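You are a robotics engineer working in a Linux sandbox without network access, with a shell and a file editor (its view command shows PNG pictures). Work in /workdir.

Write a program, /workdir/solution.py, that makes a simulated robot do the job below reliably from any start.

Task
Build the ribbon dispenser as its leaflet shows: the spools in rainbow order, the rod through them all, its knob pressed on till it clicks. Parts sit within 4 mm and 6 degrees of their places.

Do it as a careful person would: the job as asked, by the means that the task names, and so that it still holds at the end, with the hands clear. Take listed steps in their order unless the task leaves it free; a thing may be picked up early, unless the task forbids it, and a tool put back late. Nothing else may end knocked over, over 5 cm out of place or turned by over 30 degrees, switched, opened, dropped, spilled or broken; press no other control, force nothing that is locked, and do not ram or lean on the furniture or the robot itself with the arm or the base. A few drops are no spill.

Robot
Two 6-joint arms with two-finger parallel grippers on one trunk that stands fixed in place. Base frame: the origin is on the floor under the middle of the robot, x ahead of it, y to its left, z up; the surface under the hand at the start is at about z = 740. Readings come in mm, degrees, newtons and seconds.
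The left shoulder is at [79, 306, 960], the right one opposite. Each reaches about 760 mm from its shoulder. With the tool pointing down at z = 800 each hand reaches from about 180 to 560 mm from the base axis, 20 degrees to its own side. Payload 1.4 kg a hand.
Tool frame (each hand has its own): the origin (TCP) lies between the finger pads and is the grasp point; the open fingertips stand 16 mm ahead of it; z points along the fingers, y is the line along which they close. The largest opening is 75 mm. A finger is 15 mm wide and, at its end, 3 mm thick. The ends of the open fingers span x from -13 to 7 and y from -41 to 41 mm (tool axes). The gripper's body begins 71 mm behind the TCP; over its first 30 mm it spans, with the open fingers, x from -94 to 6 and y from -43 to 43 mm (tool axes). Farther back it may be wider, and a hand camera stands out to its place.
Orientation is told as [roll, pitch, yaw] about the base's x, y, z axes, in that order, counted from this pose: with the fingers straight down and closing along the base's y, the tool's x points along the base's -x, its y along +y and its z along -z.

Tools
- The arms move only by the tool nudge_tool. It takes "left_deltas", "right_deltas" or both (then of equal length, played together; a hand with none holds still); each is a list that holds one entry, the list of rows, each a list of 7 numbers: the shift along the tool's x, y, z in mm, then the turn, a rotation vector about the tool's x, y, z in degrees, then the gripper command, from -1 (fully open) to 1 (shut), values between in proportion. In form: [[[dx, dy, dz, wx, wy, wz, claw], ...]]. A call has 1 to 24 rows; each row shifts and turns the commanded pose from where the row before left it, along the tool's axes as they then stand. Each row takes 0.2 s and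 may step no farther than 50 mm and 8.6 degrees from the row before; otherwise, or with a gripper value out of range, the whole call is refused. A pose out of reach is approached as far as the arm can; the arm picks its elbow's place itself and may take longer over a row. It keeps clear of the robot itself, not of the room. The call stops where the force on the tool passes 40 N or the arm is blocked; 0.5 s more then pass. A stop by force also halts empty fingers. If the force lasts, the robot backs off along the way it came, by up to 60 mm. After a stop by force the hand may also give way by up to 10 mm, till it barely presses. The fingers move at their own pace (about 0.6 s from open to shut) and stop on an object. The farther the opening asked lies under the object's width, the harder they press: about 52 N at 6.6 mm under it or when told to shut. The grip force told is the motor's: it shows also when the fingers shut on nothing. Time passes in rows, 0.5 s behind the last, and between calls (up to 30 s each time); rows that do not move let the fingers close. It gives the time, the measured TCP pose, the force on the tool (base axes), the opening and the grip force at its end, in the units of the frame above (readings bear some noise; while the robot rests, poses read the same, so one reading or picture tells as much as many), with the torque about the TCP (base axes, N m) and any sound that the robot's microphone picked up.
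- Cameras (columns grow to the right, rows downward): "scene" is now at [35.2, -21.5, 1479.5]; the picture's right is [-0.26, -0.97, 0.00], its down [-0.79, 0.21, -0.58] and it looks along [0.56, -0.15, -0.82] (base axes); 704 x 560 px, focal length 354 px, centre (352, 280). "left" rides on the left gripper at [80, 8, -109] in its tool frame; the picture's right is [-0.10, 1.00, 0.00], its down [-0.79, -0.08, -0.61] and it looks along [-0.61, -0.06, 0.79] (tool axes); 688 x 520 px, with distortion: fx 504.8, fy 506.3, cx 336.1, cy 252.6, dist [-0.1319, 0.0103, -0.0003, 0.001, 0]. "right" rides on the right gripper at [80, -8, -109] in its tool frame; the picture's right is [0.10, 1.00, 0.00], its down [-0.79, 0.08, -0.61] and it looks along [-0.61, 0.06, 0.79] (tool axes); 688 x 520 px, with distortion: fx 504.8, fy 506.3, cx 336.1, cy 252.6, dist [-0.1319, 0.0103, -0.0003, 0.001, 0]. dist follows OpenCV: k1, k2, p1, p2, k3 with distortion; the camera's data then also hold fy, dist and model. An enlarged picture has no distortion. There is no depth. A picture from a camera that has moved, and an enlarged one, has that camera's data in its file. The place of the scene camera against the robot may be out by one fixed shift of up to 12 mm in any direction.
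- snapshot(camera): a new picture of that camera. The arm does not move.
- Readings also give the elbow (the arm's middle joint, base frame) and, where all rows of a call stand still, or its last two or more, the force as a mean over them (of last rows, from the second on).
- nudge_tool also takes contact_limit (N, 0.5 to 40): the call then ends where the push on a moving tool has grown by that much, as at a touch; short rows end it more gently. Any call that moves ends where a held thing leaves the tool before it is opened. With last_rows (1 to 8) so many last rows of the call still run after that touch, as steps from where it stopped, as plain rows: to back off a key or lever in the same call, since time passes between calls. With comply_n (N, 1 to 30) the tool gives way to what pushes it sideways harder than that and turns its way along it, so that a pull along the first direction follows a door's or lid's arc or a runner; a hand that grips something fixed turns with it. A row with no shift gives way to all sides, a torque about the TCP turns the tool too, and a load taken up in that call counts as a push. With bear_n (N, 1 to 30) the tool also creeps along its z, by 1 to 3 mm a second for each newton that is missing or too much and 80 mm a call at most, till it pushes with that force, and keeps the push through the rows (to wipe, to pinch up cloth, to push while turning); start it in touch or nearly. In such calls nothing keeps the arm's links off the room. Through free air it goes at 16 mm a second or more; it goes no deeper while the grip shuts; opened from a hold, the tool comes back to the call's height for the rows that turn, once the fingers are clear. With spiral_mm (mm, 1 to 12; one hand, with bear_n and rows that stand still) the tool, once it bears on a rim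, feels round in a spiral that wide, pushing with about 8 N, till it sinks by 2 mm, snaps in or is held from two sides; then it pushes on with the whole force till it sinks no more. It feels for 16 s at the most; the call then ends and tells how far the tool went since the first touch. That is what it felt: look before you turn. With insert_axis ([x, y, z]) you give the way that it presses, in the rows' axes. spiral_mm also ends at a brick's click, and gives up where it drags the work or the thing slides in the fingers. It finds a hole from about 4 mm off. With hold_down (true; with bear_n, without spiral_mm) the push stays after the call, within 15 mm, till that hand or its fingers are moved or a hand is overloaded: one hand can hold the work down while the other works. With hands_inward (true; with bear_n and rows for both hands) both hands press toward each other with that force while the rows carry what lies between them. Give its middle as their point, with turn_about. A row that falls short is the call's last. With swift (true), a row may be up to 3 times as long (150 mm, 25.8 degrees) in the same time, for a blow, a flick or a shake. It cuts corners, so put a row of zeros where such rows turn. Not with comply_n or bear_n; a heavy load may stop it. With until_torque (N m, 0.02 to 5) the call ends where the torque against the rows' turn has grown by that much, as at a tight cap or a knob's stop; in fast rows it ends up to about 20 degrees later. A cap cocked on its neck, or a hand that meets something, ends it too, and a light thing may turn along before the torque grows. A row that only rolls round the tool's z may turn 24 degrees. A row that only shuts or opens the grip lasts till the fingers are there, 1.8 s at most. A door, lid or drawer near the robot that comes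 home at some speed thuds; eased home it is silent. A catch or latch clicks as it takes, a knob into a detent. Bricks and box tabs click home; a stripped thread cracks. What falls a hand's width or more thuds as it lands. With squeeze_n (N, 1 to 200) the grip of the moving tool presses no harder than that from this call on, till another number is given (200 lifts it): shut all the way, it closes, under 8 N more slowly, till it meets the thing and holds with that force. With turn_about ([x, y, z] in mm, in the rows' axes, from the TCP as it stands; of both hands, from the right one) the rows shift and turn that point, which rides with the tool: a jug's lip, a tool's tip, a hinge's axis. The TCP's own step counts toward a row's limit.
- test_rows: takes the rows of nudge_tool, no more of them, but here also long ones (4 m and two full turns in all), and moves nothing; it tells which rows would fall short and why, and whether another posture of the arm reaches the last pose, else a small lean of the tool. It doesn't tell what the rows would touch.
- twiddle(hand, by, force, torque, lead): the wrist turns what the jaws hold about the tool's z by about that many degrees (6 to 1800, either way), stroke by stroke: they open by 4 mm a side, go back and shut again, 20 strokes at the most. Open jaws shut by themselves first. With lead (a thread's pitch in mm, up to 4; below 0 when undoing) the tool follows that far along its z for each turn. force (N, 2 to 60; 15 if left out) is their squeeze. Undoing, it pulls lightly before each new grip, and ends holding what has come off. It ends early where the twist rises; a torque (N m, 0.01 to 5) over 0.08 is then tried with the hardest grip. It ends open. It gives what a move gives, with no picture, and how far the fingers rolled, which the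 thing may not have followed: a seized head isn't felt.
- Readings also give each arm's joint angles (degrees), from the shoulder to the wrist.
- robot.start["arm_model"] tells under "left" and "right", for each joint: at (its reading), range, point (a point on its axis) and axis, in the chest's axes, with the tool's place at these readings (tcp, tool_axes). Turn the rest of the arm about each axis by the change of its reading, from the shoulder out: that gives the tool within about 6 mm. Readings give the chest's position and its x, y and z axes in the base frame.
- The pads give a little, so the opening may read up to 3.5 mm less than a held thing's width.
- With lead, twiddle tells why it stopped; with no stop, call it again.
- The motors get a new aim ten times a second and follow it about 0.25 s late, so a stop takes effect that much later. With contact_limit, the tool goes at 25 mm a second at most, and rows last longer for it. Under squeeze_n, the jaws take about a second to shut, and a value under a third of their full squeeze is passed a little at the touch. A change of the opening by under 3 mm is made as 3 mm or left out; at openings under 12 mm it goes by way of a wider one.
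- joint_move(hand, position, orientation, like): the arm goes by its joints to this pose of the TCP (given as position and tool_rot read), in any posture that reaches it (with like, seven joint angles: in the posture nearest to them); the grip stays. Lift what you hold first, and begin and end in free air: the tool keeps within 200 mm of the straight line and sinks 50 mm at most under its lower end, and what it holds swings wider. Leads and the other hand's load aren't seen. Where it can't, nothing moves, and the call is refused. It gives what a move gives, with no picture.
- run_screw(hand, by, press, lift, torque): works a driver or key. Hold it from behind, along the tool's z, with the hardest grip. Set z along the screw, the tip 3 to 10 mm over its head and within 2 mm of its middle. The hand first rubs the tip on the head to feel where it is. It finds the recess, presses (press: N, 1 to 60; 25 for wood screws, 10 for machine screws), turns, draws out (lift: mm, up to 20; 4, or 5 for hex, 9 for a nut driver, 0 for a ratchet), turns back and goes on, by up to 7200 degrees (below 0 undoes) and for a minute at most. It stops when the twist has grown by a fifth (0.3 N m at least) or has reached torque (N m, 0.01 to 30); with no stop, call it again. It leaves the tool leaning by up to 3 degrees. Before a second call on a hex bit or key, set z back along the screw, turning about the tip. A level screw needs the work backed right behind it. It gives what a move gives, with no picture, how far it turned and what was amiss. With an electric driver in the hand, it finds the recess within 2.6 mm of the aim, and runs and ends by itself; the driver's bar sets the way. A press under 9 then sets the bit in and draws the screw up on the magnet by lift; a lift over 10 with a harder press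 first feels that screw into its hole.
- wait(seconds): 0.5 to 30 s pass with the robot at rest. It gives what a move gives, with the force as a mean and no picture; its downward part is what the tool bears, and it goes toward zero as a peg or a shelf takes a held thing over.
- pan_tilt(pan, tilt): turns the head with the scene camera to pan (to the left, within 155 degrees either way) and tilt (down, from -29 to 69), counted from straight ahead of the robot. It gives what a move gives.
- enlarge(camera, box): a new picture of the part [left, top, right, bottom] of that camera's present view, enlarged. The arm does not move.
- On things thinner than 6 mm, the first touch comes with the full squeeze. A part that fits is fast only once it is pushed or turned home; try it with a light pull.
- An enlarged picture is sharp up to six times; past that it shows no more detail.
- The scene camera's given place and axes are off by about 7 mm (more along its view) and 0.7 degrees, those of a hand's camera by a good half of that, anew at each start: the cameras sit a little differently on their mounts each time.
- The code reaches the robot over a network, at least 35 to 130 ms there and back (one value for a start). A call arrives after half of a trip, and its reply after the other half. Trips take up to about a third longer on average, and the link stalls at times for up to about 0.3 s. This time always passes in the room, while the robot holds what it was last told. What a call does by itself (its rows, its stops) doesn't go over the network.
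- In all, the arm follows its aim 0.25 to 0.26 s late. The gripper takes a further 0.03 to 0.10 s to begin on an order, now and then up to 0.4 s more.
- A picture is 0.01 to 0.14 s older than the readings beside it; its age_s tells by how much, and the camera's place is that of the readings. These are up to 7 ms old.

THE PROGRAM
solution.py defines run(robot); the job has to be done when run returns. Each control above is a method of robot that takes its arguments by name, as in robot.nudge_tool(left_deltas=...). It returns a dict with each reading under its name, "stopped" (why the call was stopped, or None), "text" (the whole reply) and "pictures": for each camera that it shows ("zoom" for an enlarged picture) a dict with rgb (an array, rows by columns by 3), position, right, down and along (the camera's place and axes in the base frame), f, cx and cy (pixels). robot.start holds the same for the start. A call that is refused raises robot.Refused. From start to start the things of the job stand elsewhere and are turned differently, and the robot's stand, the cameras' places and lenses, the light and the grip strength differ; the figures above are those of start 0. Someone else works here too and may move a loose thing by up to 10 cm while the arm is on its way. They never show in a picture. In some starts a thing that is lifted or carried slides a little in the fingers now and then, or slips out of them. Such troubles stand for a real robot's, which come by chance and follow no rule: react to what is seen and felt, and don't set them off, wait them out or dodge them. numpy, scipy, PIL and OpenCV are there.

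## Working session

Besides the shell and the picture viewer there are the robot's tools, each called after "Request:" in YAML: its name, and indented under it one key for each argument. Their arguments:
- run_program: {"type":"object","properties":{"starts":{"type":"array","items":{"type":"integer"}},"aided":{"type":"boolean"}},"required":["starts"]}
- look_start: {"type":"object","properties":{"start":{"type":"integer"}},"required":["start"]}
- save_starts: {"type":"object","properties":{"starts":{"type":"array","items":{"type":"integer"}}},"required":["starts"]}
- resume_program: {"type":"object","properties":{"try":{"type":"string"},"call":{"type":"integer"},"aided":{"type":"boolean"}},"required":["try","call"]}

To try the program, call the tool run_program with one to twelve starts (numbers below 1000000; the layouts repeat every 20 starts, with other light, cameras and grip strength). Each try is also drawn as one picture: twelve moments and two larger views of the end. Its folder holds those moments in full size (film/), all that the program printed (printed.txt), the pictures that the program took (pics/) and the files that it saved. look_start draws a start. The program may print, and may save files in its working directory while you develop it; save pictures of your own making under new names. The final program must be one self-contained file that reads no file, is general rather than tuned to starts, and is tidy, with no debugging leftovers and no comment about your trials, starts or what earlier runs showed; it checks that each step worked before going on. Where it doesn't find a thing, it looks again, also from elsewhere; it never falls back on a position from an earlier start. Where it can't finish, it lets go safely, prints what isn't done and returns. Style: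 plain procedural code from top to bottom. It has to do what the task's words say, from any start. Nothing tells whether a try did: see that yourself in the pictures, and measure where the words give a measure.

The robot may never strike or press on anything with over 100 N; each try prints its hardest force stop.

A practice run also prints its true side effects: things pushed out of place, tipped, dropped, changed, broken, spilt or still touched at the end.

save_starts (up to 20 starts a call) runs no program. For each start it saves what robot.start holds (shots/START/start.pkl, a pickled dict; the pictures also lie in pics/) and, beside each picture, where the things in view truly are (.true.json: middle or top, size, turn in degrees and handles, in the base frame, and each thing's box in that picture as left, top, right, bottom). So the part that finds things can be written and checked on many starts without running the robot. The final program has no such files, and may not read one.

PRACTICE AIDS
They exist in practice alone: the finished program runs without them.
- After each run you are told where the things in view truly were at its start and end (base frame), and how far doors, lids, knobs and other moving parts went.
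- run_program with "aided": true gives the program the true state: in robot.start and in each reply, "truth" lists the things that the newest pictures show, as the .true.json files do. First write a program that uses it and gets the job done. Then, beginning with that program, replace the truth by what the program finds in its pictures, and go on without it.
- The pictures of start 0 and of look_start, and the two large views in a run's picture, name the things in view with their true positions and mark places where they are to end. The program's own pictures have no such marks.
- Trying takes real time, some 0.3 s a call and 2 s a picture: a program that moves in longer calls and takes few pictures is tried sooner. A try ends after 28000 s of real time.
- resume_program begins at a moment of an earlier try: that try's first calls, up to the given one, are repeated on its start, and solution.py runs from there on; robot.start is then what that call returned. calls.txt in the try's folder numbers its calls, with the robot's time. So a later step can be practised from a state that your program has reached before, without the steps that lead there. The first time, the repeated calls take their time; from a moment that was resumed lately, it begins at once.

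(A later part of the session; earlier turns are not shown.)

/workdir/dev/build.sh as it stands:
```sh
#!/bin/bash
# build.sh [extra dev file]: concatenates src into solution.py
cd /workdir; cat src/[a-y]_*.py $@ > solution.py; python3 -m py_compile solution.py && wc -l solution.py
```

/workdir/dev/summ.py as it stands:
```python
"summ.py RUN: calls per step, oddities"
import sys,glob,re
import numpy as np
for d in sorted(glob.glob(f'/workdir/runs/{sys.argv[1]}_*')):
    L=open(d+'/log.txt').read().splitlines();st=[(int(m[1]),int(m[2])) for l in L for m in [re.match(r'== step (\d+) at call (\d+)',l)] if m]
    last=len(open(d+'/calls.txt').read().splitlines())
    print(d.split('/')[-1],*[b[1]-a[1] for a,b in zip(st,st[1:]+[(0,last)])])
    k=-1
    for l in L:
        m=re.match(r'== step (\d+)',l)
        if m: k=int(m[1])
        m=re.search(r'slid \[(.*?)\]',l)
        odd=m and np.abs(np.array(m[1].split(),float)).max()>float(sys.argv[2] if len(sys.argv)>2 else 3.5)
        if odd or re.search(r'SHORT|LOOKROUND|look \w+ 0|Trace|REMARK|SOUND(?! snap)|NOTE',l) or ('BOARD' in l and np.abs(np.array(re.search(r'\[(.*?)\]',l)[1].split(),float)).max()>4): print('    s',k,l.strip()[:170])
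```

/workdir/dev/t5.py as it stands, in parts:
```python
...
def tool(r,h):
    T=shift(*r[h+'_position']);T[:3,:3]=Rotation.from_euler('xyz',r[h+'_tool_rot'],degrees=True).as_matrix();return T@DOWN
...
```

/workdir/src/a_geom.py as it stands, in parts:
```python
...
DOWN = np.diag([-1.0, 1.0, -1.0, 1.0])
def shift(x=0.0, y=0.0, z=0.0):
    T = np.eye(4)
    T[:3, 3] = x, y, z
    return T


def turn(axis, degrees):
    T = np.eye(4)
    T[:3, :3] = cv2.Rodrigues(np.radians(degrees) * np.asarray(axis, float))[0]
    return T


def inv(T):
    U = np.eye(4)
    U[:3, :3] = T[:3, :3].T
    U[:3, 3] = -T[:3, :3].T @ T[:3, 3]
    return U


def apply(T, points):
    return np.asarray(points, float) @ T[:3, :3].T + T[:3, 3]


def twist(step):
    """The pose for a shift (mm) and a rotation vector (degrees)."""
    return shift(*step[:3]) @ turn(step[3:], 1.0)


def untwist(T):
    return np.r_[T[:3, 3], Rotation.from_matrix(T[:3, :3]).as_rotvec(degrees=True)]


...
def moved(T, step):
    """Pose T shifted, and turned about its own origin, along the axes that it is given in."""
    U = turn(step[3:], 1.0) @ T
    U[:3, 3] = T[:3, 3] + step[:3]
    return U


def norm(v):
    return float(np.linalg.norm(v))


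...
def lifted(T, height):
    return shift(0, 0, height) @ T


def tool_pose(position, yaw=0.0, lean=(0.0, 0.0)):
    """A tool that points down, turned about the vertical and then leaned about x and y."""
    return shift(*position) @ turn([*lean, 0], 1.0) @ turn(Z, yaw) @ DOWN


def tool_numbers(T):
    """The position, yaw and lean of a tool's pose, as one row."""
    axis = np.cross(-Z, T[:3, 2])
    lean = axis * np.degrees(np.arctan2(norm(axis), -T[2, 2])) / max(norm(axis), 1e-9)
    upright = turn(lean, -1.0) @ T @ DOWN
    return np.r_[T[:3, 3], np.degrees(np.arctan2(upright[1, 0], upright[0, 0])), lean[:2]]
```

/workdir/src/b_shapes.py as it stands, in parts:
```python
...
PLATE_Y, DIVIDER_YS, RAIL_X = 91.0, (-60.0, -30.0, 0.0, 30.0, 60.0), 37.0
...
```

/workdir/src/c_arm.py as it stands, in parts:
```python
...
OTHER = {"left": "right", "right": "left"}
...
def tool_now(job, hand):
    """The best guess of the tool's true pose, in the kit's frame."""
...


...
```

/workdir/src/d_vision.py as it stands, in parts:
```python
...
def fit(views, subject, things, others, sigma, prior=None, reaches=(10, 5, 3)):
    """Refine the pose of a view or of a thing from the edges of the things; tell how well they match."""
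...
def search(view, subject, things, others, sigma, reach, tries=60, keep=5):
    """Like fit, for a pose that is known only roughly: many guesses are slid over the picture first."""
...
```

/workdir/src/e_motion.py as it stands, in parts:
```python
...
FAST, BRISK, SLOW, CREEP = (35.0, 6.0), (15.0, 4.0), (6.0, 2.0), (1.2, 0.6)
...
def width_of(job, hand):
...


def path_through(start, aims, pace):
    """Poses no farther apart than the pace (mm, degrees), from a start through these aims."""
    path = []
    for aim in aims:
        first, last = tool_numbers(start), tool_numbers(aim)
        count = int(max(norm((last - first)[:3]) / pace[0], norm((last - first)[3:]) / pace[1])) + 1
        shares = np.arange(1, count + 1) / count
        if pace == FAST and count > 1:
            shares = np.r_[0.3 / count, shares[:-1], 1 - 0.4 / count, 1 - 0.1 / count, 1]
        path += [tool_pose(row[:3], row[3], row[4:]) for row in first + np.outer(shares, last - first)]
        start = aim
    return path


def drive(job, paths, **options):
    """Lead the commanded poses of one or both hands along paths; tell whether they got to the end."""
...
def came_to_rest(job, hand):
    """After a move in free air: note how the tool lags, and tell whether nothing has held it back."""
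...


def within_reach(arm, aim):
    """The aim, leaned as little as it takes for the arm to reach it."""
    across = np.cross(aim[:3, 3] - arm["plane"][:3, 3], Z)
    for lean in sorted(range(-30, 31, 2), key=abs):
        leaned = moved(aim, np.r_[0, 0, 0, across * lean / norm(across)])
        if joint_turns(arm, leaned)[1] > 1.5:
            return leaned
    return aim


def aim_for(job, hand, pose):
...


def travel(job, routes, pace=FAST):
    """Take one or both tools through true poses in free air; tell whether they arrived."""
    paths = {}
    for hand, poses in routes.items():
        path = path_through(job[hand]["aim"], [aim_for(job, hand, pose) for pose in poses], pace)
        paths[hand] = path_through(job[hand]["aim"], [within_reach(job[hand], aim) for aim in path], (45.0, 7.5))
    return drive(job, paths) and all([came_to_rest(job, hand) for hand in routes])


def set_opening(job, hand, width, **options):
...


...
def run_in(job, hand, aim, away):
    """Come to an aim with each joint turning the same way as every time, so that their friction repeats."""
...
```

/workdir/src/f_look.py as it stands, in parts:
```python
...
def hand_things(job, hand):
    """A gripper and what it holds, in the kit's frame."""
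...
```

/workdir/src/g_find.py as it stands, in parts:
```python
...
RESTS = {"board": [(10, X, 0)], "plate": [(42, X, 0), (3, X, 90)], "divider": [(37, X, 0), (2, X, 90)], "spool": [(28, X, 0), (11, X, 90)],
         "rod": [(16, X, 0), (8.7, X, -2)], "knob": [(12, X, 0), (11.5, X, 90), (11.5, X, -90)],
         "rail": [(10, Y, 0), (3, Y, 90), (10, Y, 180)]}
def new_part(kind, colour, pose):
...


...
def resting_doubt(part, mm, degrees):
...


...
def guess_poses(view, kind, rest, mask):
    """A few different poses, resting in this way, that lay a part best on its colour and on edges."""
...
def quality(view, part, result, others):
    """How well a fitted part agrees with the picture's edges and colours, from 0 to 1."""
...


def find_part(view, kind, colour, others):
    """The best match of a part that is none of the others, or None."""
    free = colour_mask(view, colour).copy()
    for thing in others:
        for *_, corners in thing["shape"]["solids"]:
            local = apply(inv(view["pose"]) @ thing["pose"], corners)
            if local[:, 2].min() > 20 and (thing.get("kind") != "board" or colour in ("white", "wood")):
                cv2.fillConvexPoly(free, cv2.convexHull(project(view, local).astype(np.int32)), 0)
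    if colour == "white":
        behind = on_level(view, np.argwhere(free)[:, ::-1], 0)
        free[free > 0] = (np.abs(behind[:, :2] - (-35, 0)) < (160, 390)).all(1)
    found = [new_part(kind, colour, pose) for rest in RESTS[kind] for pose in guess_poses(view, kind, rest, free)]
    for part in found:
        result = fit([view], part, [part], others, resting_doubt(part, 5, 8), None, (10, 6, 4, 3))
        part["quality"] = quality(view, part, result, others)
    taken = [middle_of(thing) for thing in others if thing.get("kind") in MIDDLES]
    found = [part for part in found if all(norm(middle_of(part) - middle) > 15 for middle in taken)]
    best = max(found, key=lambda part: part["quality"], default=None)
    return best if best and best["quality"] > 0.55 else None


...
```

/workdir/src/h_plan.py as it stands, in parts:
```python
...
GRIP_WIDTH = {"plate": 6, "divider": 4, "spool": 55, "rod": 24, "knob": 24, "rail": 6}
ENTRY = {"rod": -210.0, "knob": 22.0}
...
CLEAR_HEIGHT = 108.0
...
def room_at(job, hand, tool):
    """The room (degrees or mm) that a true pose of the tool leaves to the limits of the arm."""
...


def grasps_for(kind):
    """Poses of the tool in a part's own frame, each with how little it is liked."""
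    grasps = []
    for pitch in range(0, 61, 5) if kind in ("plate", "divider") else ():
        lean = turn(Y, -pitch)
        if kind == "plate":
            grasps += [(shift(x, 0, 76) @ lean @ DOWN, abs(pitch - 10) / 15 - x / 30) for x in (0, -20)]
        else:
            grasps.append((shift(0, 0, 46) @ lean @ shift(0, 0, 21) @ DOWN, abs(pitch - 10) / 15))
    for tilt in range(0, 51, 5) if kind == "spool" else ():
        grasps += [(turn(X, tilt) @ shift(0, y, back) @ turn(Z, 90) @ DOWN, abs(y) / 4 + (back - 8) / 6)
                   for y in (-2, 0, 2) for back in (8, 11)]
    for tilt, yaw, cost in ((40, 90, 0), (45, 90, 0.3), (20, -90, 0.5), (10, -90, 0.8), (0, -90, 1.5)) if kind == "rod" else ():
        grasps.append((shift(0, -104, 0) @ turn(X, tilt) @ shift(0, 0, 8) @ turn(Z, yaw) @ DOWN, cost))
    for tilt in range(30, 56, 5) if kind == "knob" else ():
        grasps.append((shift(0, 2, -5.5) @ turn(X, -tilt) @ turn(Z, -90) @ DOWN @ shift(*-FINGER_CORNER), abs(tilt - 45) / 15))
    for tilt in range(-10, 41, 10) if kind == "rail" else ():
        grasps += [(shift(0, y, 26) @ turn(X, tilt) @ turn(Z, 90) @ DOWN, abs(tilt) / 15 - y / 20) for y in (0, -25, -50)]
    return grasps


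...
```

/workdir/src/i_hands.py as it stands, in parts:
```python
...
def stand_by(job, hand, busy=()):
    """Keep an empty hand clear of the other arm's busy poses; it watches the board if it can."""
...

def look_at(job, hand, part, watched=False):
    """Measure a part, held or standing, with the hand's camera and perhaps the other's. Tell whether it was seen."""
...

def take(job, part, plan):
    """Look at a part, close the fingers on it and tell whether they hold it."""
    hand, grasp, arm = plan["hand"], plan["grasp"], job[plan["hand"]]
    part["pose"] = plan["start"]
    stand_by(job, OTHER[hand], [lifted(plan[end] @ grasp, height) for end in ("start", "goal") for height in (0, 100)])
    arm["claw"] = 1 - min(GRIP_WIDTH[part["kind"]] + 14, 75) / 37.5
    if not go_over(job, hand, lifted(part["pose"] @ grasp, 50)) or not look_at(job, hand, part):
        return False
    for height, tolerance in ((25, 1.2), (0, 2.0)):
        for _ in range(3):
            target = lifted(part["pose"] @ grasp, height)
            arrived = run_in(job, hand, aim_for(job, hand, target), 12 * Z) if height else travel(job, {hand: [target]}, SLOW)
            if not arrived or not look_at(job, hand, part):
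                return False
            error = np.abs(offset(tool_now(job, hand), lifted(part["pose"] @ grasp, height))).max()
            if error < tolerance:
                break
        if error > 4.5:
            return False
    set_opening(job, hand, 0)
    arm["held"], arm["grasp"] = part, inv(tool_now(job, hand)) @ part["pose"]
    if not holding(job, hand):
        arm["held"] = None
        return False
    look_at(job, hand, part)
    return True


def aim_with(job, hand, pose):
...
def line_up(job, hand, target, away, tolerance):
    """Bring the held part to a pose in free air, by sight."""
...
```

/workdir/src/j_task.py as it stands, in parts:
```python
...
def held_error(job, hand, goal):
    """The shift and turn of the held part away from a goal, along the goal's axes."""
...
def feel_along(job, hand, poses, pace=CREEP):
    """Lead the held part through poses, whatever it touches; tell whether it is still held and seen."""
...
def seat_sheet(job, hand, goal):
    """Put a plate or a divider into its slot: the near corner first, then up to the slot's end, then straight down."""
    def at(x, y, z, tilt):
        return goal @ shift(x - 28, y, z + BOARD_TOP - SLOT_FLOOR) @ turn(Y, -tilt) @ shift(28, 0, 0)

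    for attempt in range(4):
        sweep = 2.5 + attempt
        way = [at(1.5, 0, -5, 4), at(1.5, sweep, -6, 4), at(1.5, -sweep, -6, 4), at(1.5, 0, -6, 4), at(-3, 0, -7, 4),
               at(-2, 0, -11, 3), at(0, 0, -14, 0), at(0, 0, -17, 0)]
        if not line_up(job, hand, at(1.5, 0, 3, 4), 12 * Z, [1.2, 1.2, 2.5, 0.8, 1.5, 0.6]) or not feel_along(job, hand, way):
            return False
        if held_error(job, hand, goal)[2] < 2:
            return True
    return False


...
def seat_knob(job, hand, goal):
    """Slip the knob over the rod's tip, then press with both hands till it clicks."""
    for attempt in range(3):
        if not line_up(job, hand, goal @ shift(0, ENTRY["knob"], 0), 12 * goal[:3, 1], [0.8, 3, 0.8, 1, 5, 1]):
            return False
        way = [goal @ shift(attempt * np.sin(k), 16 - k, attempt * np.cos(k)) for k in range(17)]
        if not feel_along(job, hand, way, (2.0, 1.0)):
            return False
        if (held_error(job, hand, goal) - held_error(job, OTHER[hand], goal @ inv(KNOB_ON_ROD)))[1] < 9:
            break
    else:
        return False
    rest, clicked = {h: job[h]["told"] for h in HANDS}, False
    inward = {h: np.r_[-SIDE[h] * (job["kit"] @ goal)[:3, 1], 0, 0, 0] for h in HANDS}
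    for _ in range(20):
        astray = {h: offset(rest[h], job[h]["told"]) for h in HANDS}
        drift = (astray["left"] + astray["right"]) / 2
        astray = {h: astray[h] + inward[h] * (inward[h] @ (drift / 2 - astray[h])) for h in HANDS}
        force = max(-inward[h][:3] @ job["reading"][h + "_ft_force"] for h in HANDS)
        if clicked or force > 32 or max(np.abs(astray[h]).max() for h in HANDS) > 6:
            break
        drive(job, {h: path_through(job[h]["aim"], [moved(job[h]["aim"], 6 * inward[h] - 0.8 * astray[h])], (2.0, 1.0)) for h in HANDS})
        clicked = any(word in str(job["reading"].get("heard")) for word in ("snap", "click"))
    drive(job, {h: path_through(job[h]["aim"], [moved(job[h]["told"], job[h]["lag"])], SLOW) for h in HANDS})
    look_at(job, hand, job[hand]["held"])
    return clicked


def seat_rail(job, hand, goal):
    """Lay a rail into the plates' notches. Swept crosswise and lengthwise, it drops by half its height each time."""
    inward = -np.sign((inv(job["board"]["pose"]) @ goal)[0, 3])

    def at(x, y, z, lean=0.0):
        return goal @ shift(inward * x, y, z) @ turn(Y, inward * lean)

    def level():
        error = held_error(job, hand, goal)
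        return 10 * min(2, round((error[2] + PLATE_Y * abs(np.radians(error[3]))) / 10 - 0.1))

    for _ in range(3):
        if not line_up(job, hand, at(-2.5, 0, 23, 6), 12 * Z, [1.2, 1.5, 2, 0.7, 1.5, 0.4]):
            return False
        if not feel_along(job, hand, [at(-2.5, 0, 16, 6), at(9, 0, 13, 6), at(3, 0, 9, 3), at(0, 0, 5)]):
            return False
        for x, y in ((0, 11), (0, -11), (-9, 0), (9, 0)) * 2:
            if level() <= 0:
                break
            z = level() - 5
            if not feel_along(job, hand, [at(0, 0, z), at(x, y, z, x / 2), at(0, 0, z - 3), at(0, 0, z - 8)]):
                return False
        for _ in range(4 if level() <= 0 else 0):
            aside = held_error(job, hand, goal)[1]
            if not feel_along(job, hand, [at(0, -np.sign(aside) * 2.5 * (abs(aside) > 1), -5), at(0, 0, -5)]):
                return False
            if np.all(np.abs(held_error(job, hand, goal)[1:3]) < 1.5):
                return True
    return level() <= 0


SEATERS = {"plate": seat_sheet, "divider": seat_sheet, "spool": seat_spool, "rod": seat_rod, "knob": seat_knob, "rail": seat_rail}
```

```bash
cd /workdir && python3 - <<'E'
import re
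def sub(f,a,b):
    s=open('src/'+f).read();assert s.count(a)==1,(f,a,s.count(a));open('src/'+f,'w').write(s.replace(a,b))
def redef(f,name,new):
    s=open('src/'+f).read();m=re.search(r'^def '+name+r'\(.*?(?=^\S|\Z)',s[s.index('def '+name+'('):].replace('\n','\n',1),re.S|re.M)
    i=s.index('def '+name+'(');j=re.search(r'\n\n\n|\n*\Z',s[i:]).start()+i
    open('src/'+f,'w').write(s[:i]+new.strip('\n')+s[j:] if new.strip() else s[:i]+s[j:].lstrip('\n'))
open('dev/ed.py','w').write('''import re
def sub(f,a,b):
    s=open('/workdir/src/'+f).read();assert s.count(a)==1,(f,a,s.count(a));open('/workdir/src/'+f,'w').write(s.replace(a,b))
def redef(f,name,new):
    s=open('/workdir/src/'+f).read();i=s.index('def '+name+'(');j=re.search(r'\\n\\n\\n|\\n*\\Z',s[i:]).start()+i
    open('/workdir/src/'+f,'w').write(s[:i]+new.strip('\\n')+s[j:] if new.strip() else s[:i]+s[j:].lstrip('\\n'))
''')
redef('a_geom.py','tool_pose','''
def tool_pose(position, yaw=0.0, lean=(0.0, 0.0)):
    """A tool that points down, leaned about x and y and then turned about the vertical."""
    return shift(*position) @ turn(Z, yaw) @ turn([*lean, 0], 1.0) @ DOWN
''')
redef('a_geom.py','tool_numbers','''
def tool_numbers(T):
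    """The position, yaw and lean of a tool's pose, as one row."""
    axis = np.cross(-Z, T[:3, 2])
    lean = axis * np.degrees(np.arctan2(norm(axis), -T[2, 2])) / max(norm(axis), 1e-9)
    upright = turn(lean, -1.0) @ T @ DOWN
    return np.r_[T[:3, 3], np.degrees(np.arctan2(upright[1, 0], upright[0, 0])), (lean @ upright[:3, :3])[:2]]
''')
redef('e_motion.py','within_reach','')
redef('e_motion.py','travel','''
def travel(job, routes, pace=FAST):
    """Take one or both tools through true poses in free air; tell whether they arrived."""
    paths = {hand: path_through(job[hand]["aim"], [aim_for(job, hand, pose) for pose in poses], pace) for hand, poses in routes.items()}
    return drive(job, paths) and all([came_to_rest(job, hand) for hand in routes])
''')
redef('i_hands.py','go_over','''
def passable(job, hand, tool, points):
    """A pose of the tool, raised till its points pass over everything and leaned as little as it takes to be in reach."""
    across = np.cross(tool[:3, 3] - apply(inv(job["kit"]), job[hand]["plane"][:3, 3]), Z)
    for lean in (*sorted(range(-30, 31, 2), key=abs), 0):
        leaned = moved(tool, np.r_[0, 0, 0, across * lean / norm(across)])
        leaned = lifted(leaned, max(0, CLEAR_HEIGHT - apply(leaned, points)[:, 2].min()))
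        if room_at(job, hand, leaned) > 1:
            break
    return leaned


def go_over(job, hand, pose):
    """Take the tool up, across and down to a pose, so that it and what it holds pass over everything."""
    now = tool_now(job, hand)
    points = np.vstack([apply(inv(now) @ thing["pose"], thing["shape"]["points"]) for thing in hand_things(job, hand)])
    up, over = passable(job, hand, now, points), passable(job, hand, pose, points)
    across = [passable(job, hand, tool, points) for tool in path_through(up, [over], FAST)]
    job[hand]["watching"] = False
    return travel(job, {hand: path_through(now, [up], FAST) + across + path_through(over, [pose], FAST)}, (45.0, 7.5))
''')
redef('i_hands.py','take','''
def take(job, part, plan):
    """Look at a part, close the fingers on it and tell whether they hold it."""
    hand, grasp, arm = plan["hand"], plan["grasp"], job[plan["hand"]]
    part["pose"] = plan["start"]
    stand_by(job, OTHER[hand], [lifted(plan[end] @ grasp, height) for end in ("start", "goal") for height in (0, 100)])
    arm["claw"] = 1 - min(GRIP_WIDTH[part["kind"]] + 14, 75) / 37.5
    if not go_over(job, hand, lifted(part["pose"] @ grasp, 50)) or not look_at(job, hand, part):
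        return False
    slack = np.array([1.8, 1, 1.8, 1, 1, 1]) if GRIP_WIDTH[part["kind"]] < 10 else 1.0
    for height, tolerance in ((25, 1.3 * slack), (0, 2.0 * slack)):
        for _ in range(3):
            target = lifted(part["pose"] @ grasp, height)
            arrived = run_in(job, hand, aim_for(job, hand, target), 12 * Z) if height else travel(job, {hand: [target]}, SLOW)
            if not arrived or not look_at(job, hand, part):
                return False
            error = np.abs(untwist(inv(lifted(part["pose"] @ grasp, height)) @ tool_now(job, hand)))
            if np.all(error < tolerance):
                break
        if np.any(error > 4.5 * slack):
            return False
    set_opening(job, hand, 0)
    if not grips(job, hand, part):
        return False
    look_at(job, hand, part)
    arm["held"], arm["grasp"] = part, inv(tool_now(job, hand)) @ part["pose"]
    return True
''')
redef('i_hands.py','holding','''
def grips(job, hand, part):
    """Whether the fingers stand as far apart as they do on this part."""
    width = GRIP_WIDTH[part["kind"]]
    return max(1.0, width - 6) < width_of(job, hand) < width + 3


def holding(job, hand):
    return job[hand]["held"] is not None and grips(job, hand, job[hand]["held"])
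''')
sub('j_task.py','''        sweep = 2.5 + attempt
        way = [at(1.5, 0, -5, 4), at(1.5, sweep, -6, 4), at(1.5, -sweep, -6, 4), at(1.5, 0, -6, 4), at(-3, 0, -7, 4),
               at(-2, 0, -11, 3), at(0, 0, -14, 0), at(0, 0, -17, 0)]
''','''        sweep, back = 2.5 + attempt, 4.5 + 2 * attempt
        way = [at(1.5, 0, -5, 5), at(1.5, sweep, -6, 5), at(1.5, -sweep, -6, 5), at(1.5, 0, -6, 5), at(-back, 0, -6, 5),
               at(1 - back, attempt, -9, 4), at(2 - back, -attempt, -11, 3), at(0, 0, -14, 0), at(0, 0, -17, 0)]
''')
sub('j_task.py','line_up(job, hand, at(1.5, 0, 3, 4), 12 * Z','line_up(job, hand, at(1.5, 0, 3, 5), 12 * Z')
sub('j_task.py','''    for attempt in range(3):
        if not line_up(job, hand, goal @ shift(0, ENTRY["knob"], 0), 12 * goal[:3, 1], [0.8, 3, 0.8, 1, 5, 1]):
            return False
        way = [goal @ shift(attempt * np.sin(k), 16 - k, attempt * np.cos(k)) for k in range(17)]
''','''    for stir in (0, 3, 4.5, 0, 6):
        if not line_up(job, hand, goal @ shift(0, ENTRY["knob"], 0), 12 * goal[:3, 1], [0.8, 3, 0.8, 1, 5, 1]):
            return False
        circles = [goal @ shift(stir * np.sin(19 * t), 10 - 6 * t, stir * np.cos(19 * t)) for t in np.linspace(0, 1, 40 if stir else 0)]
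        way = [goal @ shift(0, 11, 0), *circles, goal]
''')
redef('j_task.py','seat_rail','''
def seat_rail(job, hand, goal):
    """Lay a rail into the plates' notches. Swept crosswise and lengthwise, each end drops by half its height each time."""
    inward = -np.sign((inv(job["board"]["pose"]) @ goal)[0, 3])

    def at(x, y, heights, lean=0.0):
        right, left = np.broadcast_to(heights, 2)
        return goal @ shift(inward * x, y, (right + left) / 2) @ turn(X, np.degrees((left - right) / (2 * PLATE_Y))) @ turn(Y, inward * lean)

    def lie():
        ends = apply(twist(held_error(job, hand, goal)), [-PLATE_Y * Y, PLATE_Y * Y])
        return inward * ends[:, 0].mean(), ends[:, 1].mean(), ends[:, 2]

    for _ in range(3):
        if not line_up(job, hand, at(-2.5, 0, 23, 6), 12 * Z, [1.5, 2, 2, 0.7, 1.5, 0.4]):
            return False
        way, side = [at(-2.5, 0, 16, 6), at(7, 0, 14, 6), at(0, 0, 12, 3), at(0, 0, 6)], 1
        for _ in range(10):
            if not feel_along(job, hand, way):
                return False
            x, y, heights = lie()
            if heights.max() < 5:
                break
            light = heights - 3.5
            if abs(x) > 2:
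                way = [at(x, y, light + 2), at(-8 * np.sign(x), y, light, -4 * np.sign(x)), at(0, y, light - 3), at(0, 0, light - 8)]
            else:
                side = -np.sign(y) if abs(y) > 3 else -side
                way = [at(0, y, light + 2), at(0, 14 * side, light + (-2 * side, 2 * side)), at(0, 8 * side, light - 3), at(0, 0, light - 8)]
        else:
            continue
        push = 0.0
        for _ in range(4):
            push -= 1.2 * y
            if not feel_along(job, hand, [at(0, push, -3), at(0, push / 2, -5)]):
                return False
            x, y, heights = lie()
            if abs(y) < 1.5 and heights.max() < 2.5:
                break
        return True
    return False
''')
sub('h_plan.py','''    for tilt in range(-10, 41, 10) if kind == "rail" else ():
        grasps += [(shift(0, y, 26) @ turn(X, tilt) @ turn(Z, 90) @ DOWN, abs(tilt) / 15 - y / 20) for y in (0, -25, -50)]''','''    for tilt in (-10, 0, 10, 20, 30, 40, 45, 50) if kind == "rail" else ():
        grasps += [(shift(0, y, 26) @ turn(X, tilt) @ turn(Z, 90) @ DOWN, abs(tilt) / 15 - y / 20) for y in (0, -25, -50, -70)]''')
sub('g_find.py','''    found = [new_part(kind, colour, pose) for rest in RESTS[kind] for pose in guess_poses(view, kind, rest, free)]
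    for part in found:
        result = fit([view], part, [part], others, resting_doubt(part, 5, 8), None, (10, 6, 4, 3))
        part["quality"] = quality(view, part, result, others)
''','''    found = []
    for rest in RESTS[kind]:
        for pose in guess_poses(view, kind, rest, free):
            part = new_part(kind, colour, pose)
            result = fit([view], part, [part], others, resting_doubt(part, 5, 8), None, (10, 6, 4, 3))
            part["quality"] = quality(view, part, result, others) - 0.08 * (rest is not RESTS[kind][0])
            found.append(part)
''')
E
sed -i "s/^c0=.*/c0={'017_start21':(370,-20),'017_start24':(520,-70),'017_start26':(420,30),'017_start30':(470,-120),'019_start44':(520,-70),'019_start23':(420,-70),'019_start29':(470,-20),'019_start50':(470,-120)}[sys.argv[1]]/" dev/t12.py
sed -i 's/for c in ((420,-120).*/for c in ((520,-70),(520,-20),(470,-20),(370,-70)):/' dev/t12.py
for s in 017_start24 019_start44 019_start23 019_start29; do timeout 500 python3 -u dev/t12.py $s; done
```

```text
(520, -70) pl:l1+r2 pl:l1 di:l1+r1 di:l2 di:l2 di:l2 di:l1 sp:r2 sp:r2 sp:r1 sp:r2 sp:r1 sp:r2 ro:r1[-90,0,10] kn:l0[-90,0,-45] ra:r3 ra:r1
(520, -20) pl:l3 pl:l1 di:l2 di:l2 di:l1 di:l1 di:l1 sp:r3 sp:r4 sp:r2 sp:r2 sp:r1 sp:r3 ro:r0[-90,0,20] kn:l0[-90,0,-45] ra:l5 ra:r1
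(470, -20) pl:l2 pl:l0 di:l2 di:l1 di:l1 di:l0 di:l0 sp:r2 sp:r1 sp:r1 sp:r1 sp:r1 sp:r1 ro:r0[-90,0,20] kn:l0[-90,0,-45] ra:r2 ra:r1
(370, -70) pl:l2 pl:l0 di:l1 di:l1 di:l0 di:l0 di:l0 sp:r2 sp:r1 sp:r1 sp:r1 sp:r1 sp:r1 ro:r0[-90,0,20] kn:l0[-90,0,-45] ra:r0 ra:r0
(520, -70) pl:l1+r2 pl:l1 di:l1+r1 di:l2 di:l2 di:l2 di:l1 sp:r2 sp:r2 sp:r1 sp:r2 sp:r1 sp:r2 ro:r1[-90,0,10] kn:l0[-90,0,-45] ra:r3 ra:r1
(520, -20) pl:l3 pl:l1 di:l2 di:l2 di:l1 di:l1 di:l1 sp:r3 sp:r4 sp:r2 sp:r2 sp:r1 sp:r3 ro:r0[-90,0,20] kn:l0[-90,0,-45] ra:l5 ra:r1
(470, -20) pl:l2 pl:l0 di:l2 di:l1 di:l1 di:l0 di:l0 sp:r2 sp:r1 sp:r1 sp:r1 sp:r1 sp:r1 ro:r0[-90,0,20] kn:l0[-90,0,-45] ra:r2 ra:r1
(370, -70) pl:l2 pl:l0 di:l1 di:l1 di:l0 di:l0 di:l0 sp:r2 sp:r1 sp:r1 sp:r1 sp:r1 sp:r1 ro:r0[-90,0,20] kn:l0[-90,0,-45] ra:r0 ra:r0
(520, -70) pl:l1+r2 pl:l1 di:l1+r1 di:l1+r1 di:l2 di:l2 di:l1 sp:r2 sp:r2 sp:r1 sp:r2 sp:r1 sp:r2 ro:r1[-89,5,20] kn:l0[-90,0,-45] ra:r3 ra:r1
(520, -20) pl:l3 pl:l1 di:l1+r1 di:l2 di:l1 di:l1 di:l1 sp:r3 sp:r4 sp:r2 sp:r2 sp:r1 sp:r3 ro:r1[-89,5,20] kn:l0[-90,0,-45] ra:l5 ra:r1
(470, -20) pl:l2 pl:l0 di:l2 di:l1 di:l1 di:l1 di:l0 sp:r2 sp:r1 sp:r1 sp:r1 sp:r1 sp:r1 ro:r0[-90,0,20] kn:l0[-90,0,-45] ra:r2 ra:r1
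(370, -70) pl:l2 pl:l0 di:l1 di:l1 di:l0 di:l0 di:l0 sp:r2 sp:r1 sp:r1 sp:r1 sp:r1 sp:r1 ro:r0[-90,0,20] kn:l0[-90,0,-45] ra:r0 ra:r0
(520, -70) pl:l1+r2 pl:l1 di:l1+r1 di:l2 di:l2 di:l2 di:l1 sp:r2 sp:r2 sp:r1 sp:r2 sp:r1 sp:r2 ro:r1[-90,0,10] kn:l0[-90,0,-45] ra:r3 ra:r1
(520, -20) pl:l3 pl:l1 di:l2 di:l2 di:l1 di:l1 di:l1 sp:r3 sp:r4 sp:r2 sp:r2 sp:r1 sp:r3 ro:r0[-90,0,20] kn:l0[-90,0,-45] ra:l5 ra:r1
(470, -20) pl:l2 pl:l0 di:l2 di:l1 di:l1 di:l0 di:l0 sp:r2 sp:r1 sp:r1 sp:r1 sp:r1 sp:r1 ro:r1[-90,0,20] kn:l0[-90,0,-45] ra:r2 ra:r1
(370, -70) pl:l2 pl:l0 di:l1 di:l1 di:l0 di:l0 di:l0 sp:r2 sp:r1 sp:r1 sp:r1 sp:r1 sp:r1 ro:r0[-90,0,20] kn:l0[-90,0,-45] ra:r0 ra:r0
```

```bash
cd /workdir && dev/build.sh dev/z_dev.py
```

```text
1632 solution.py
```

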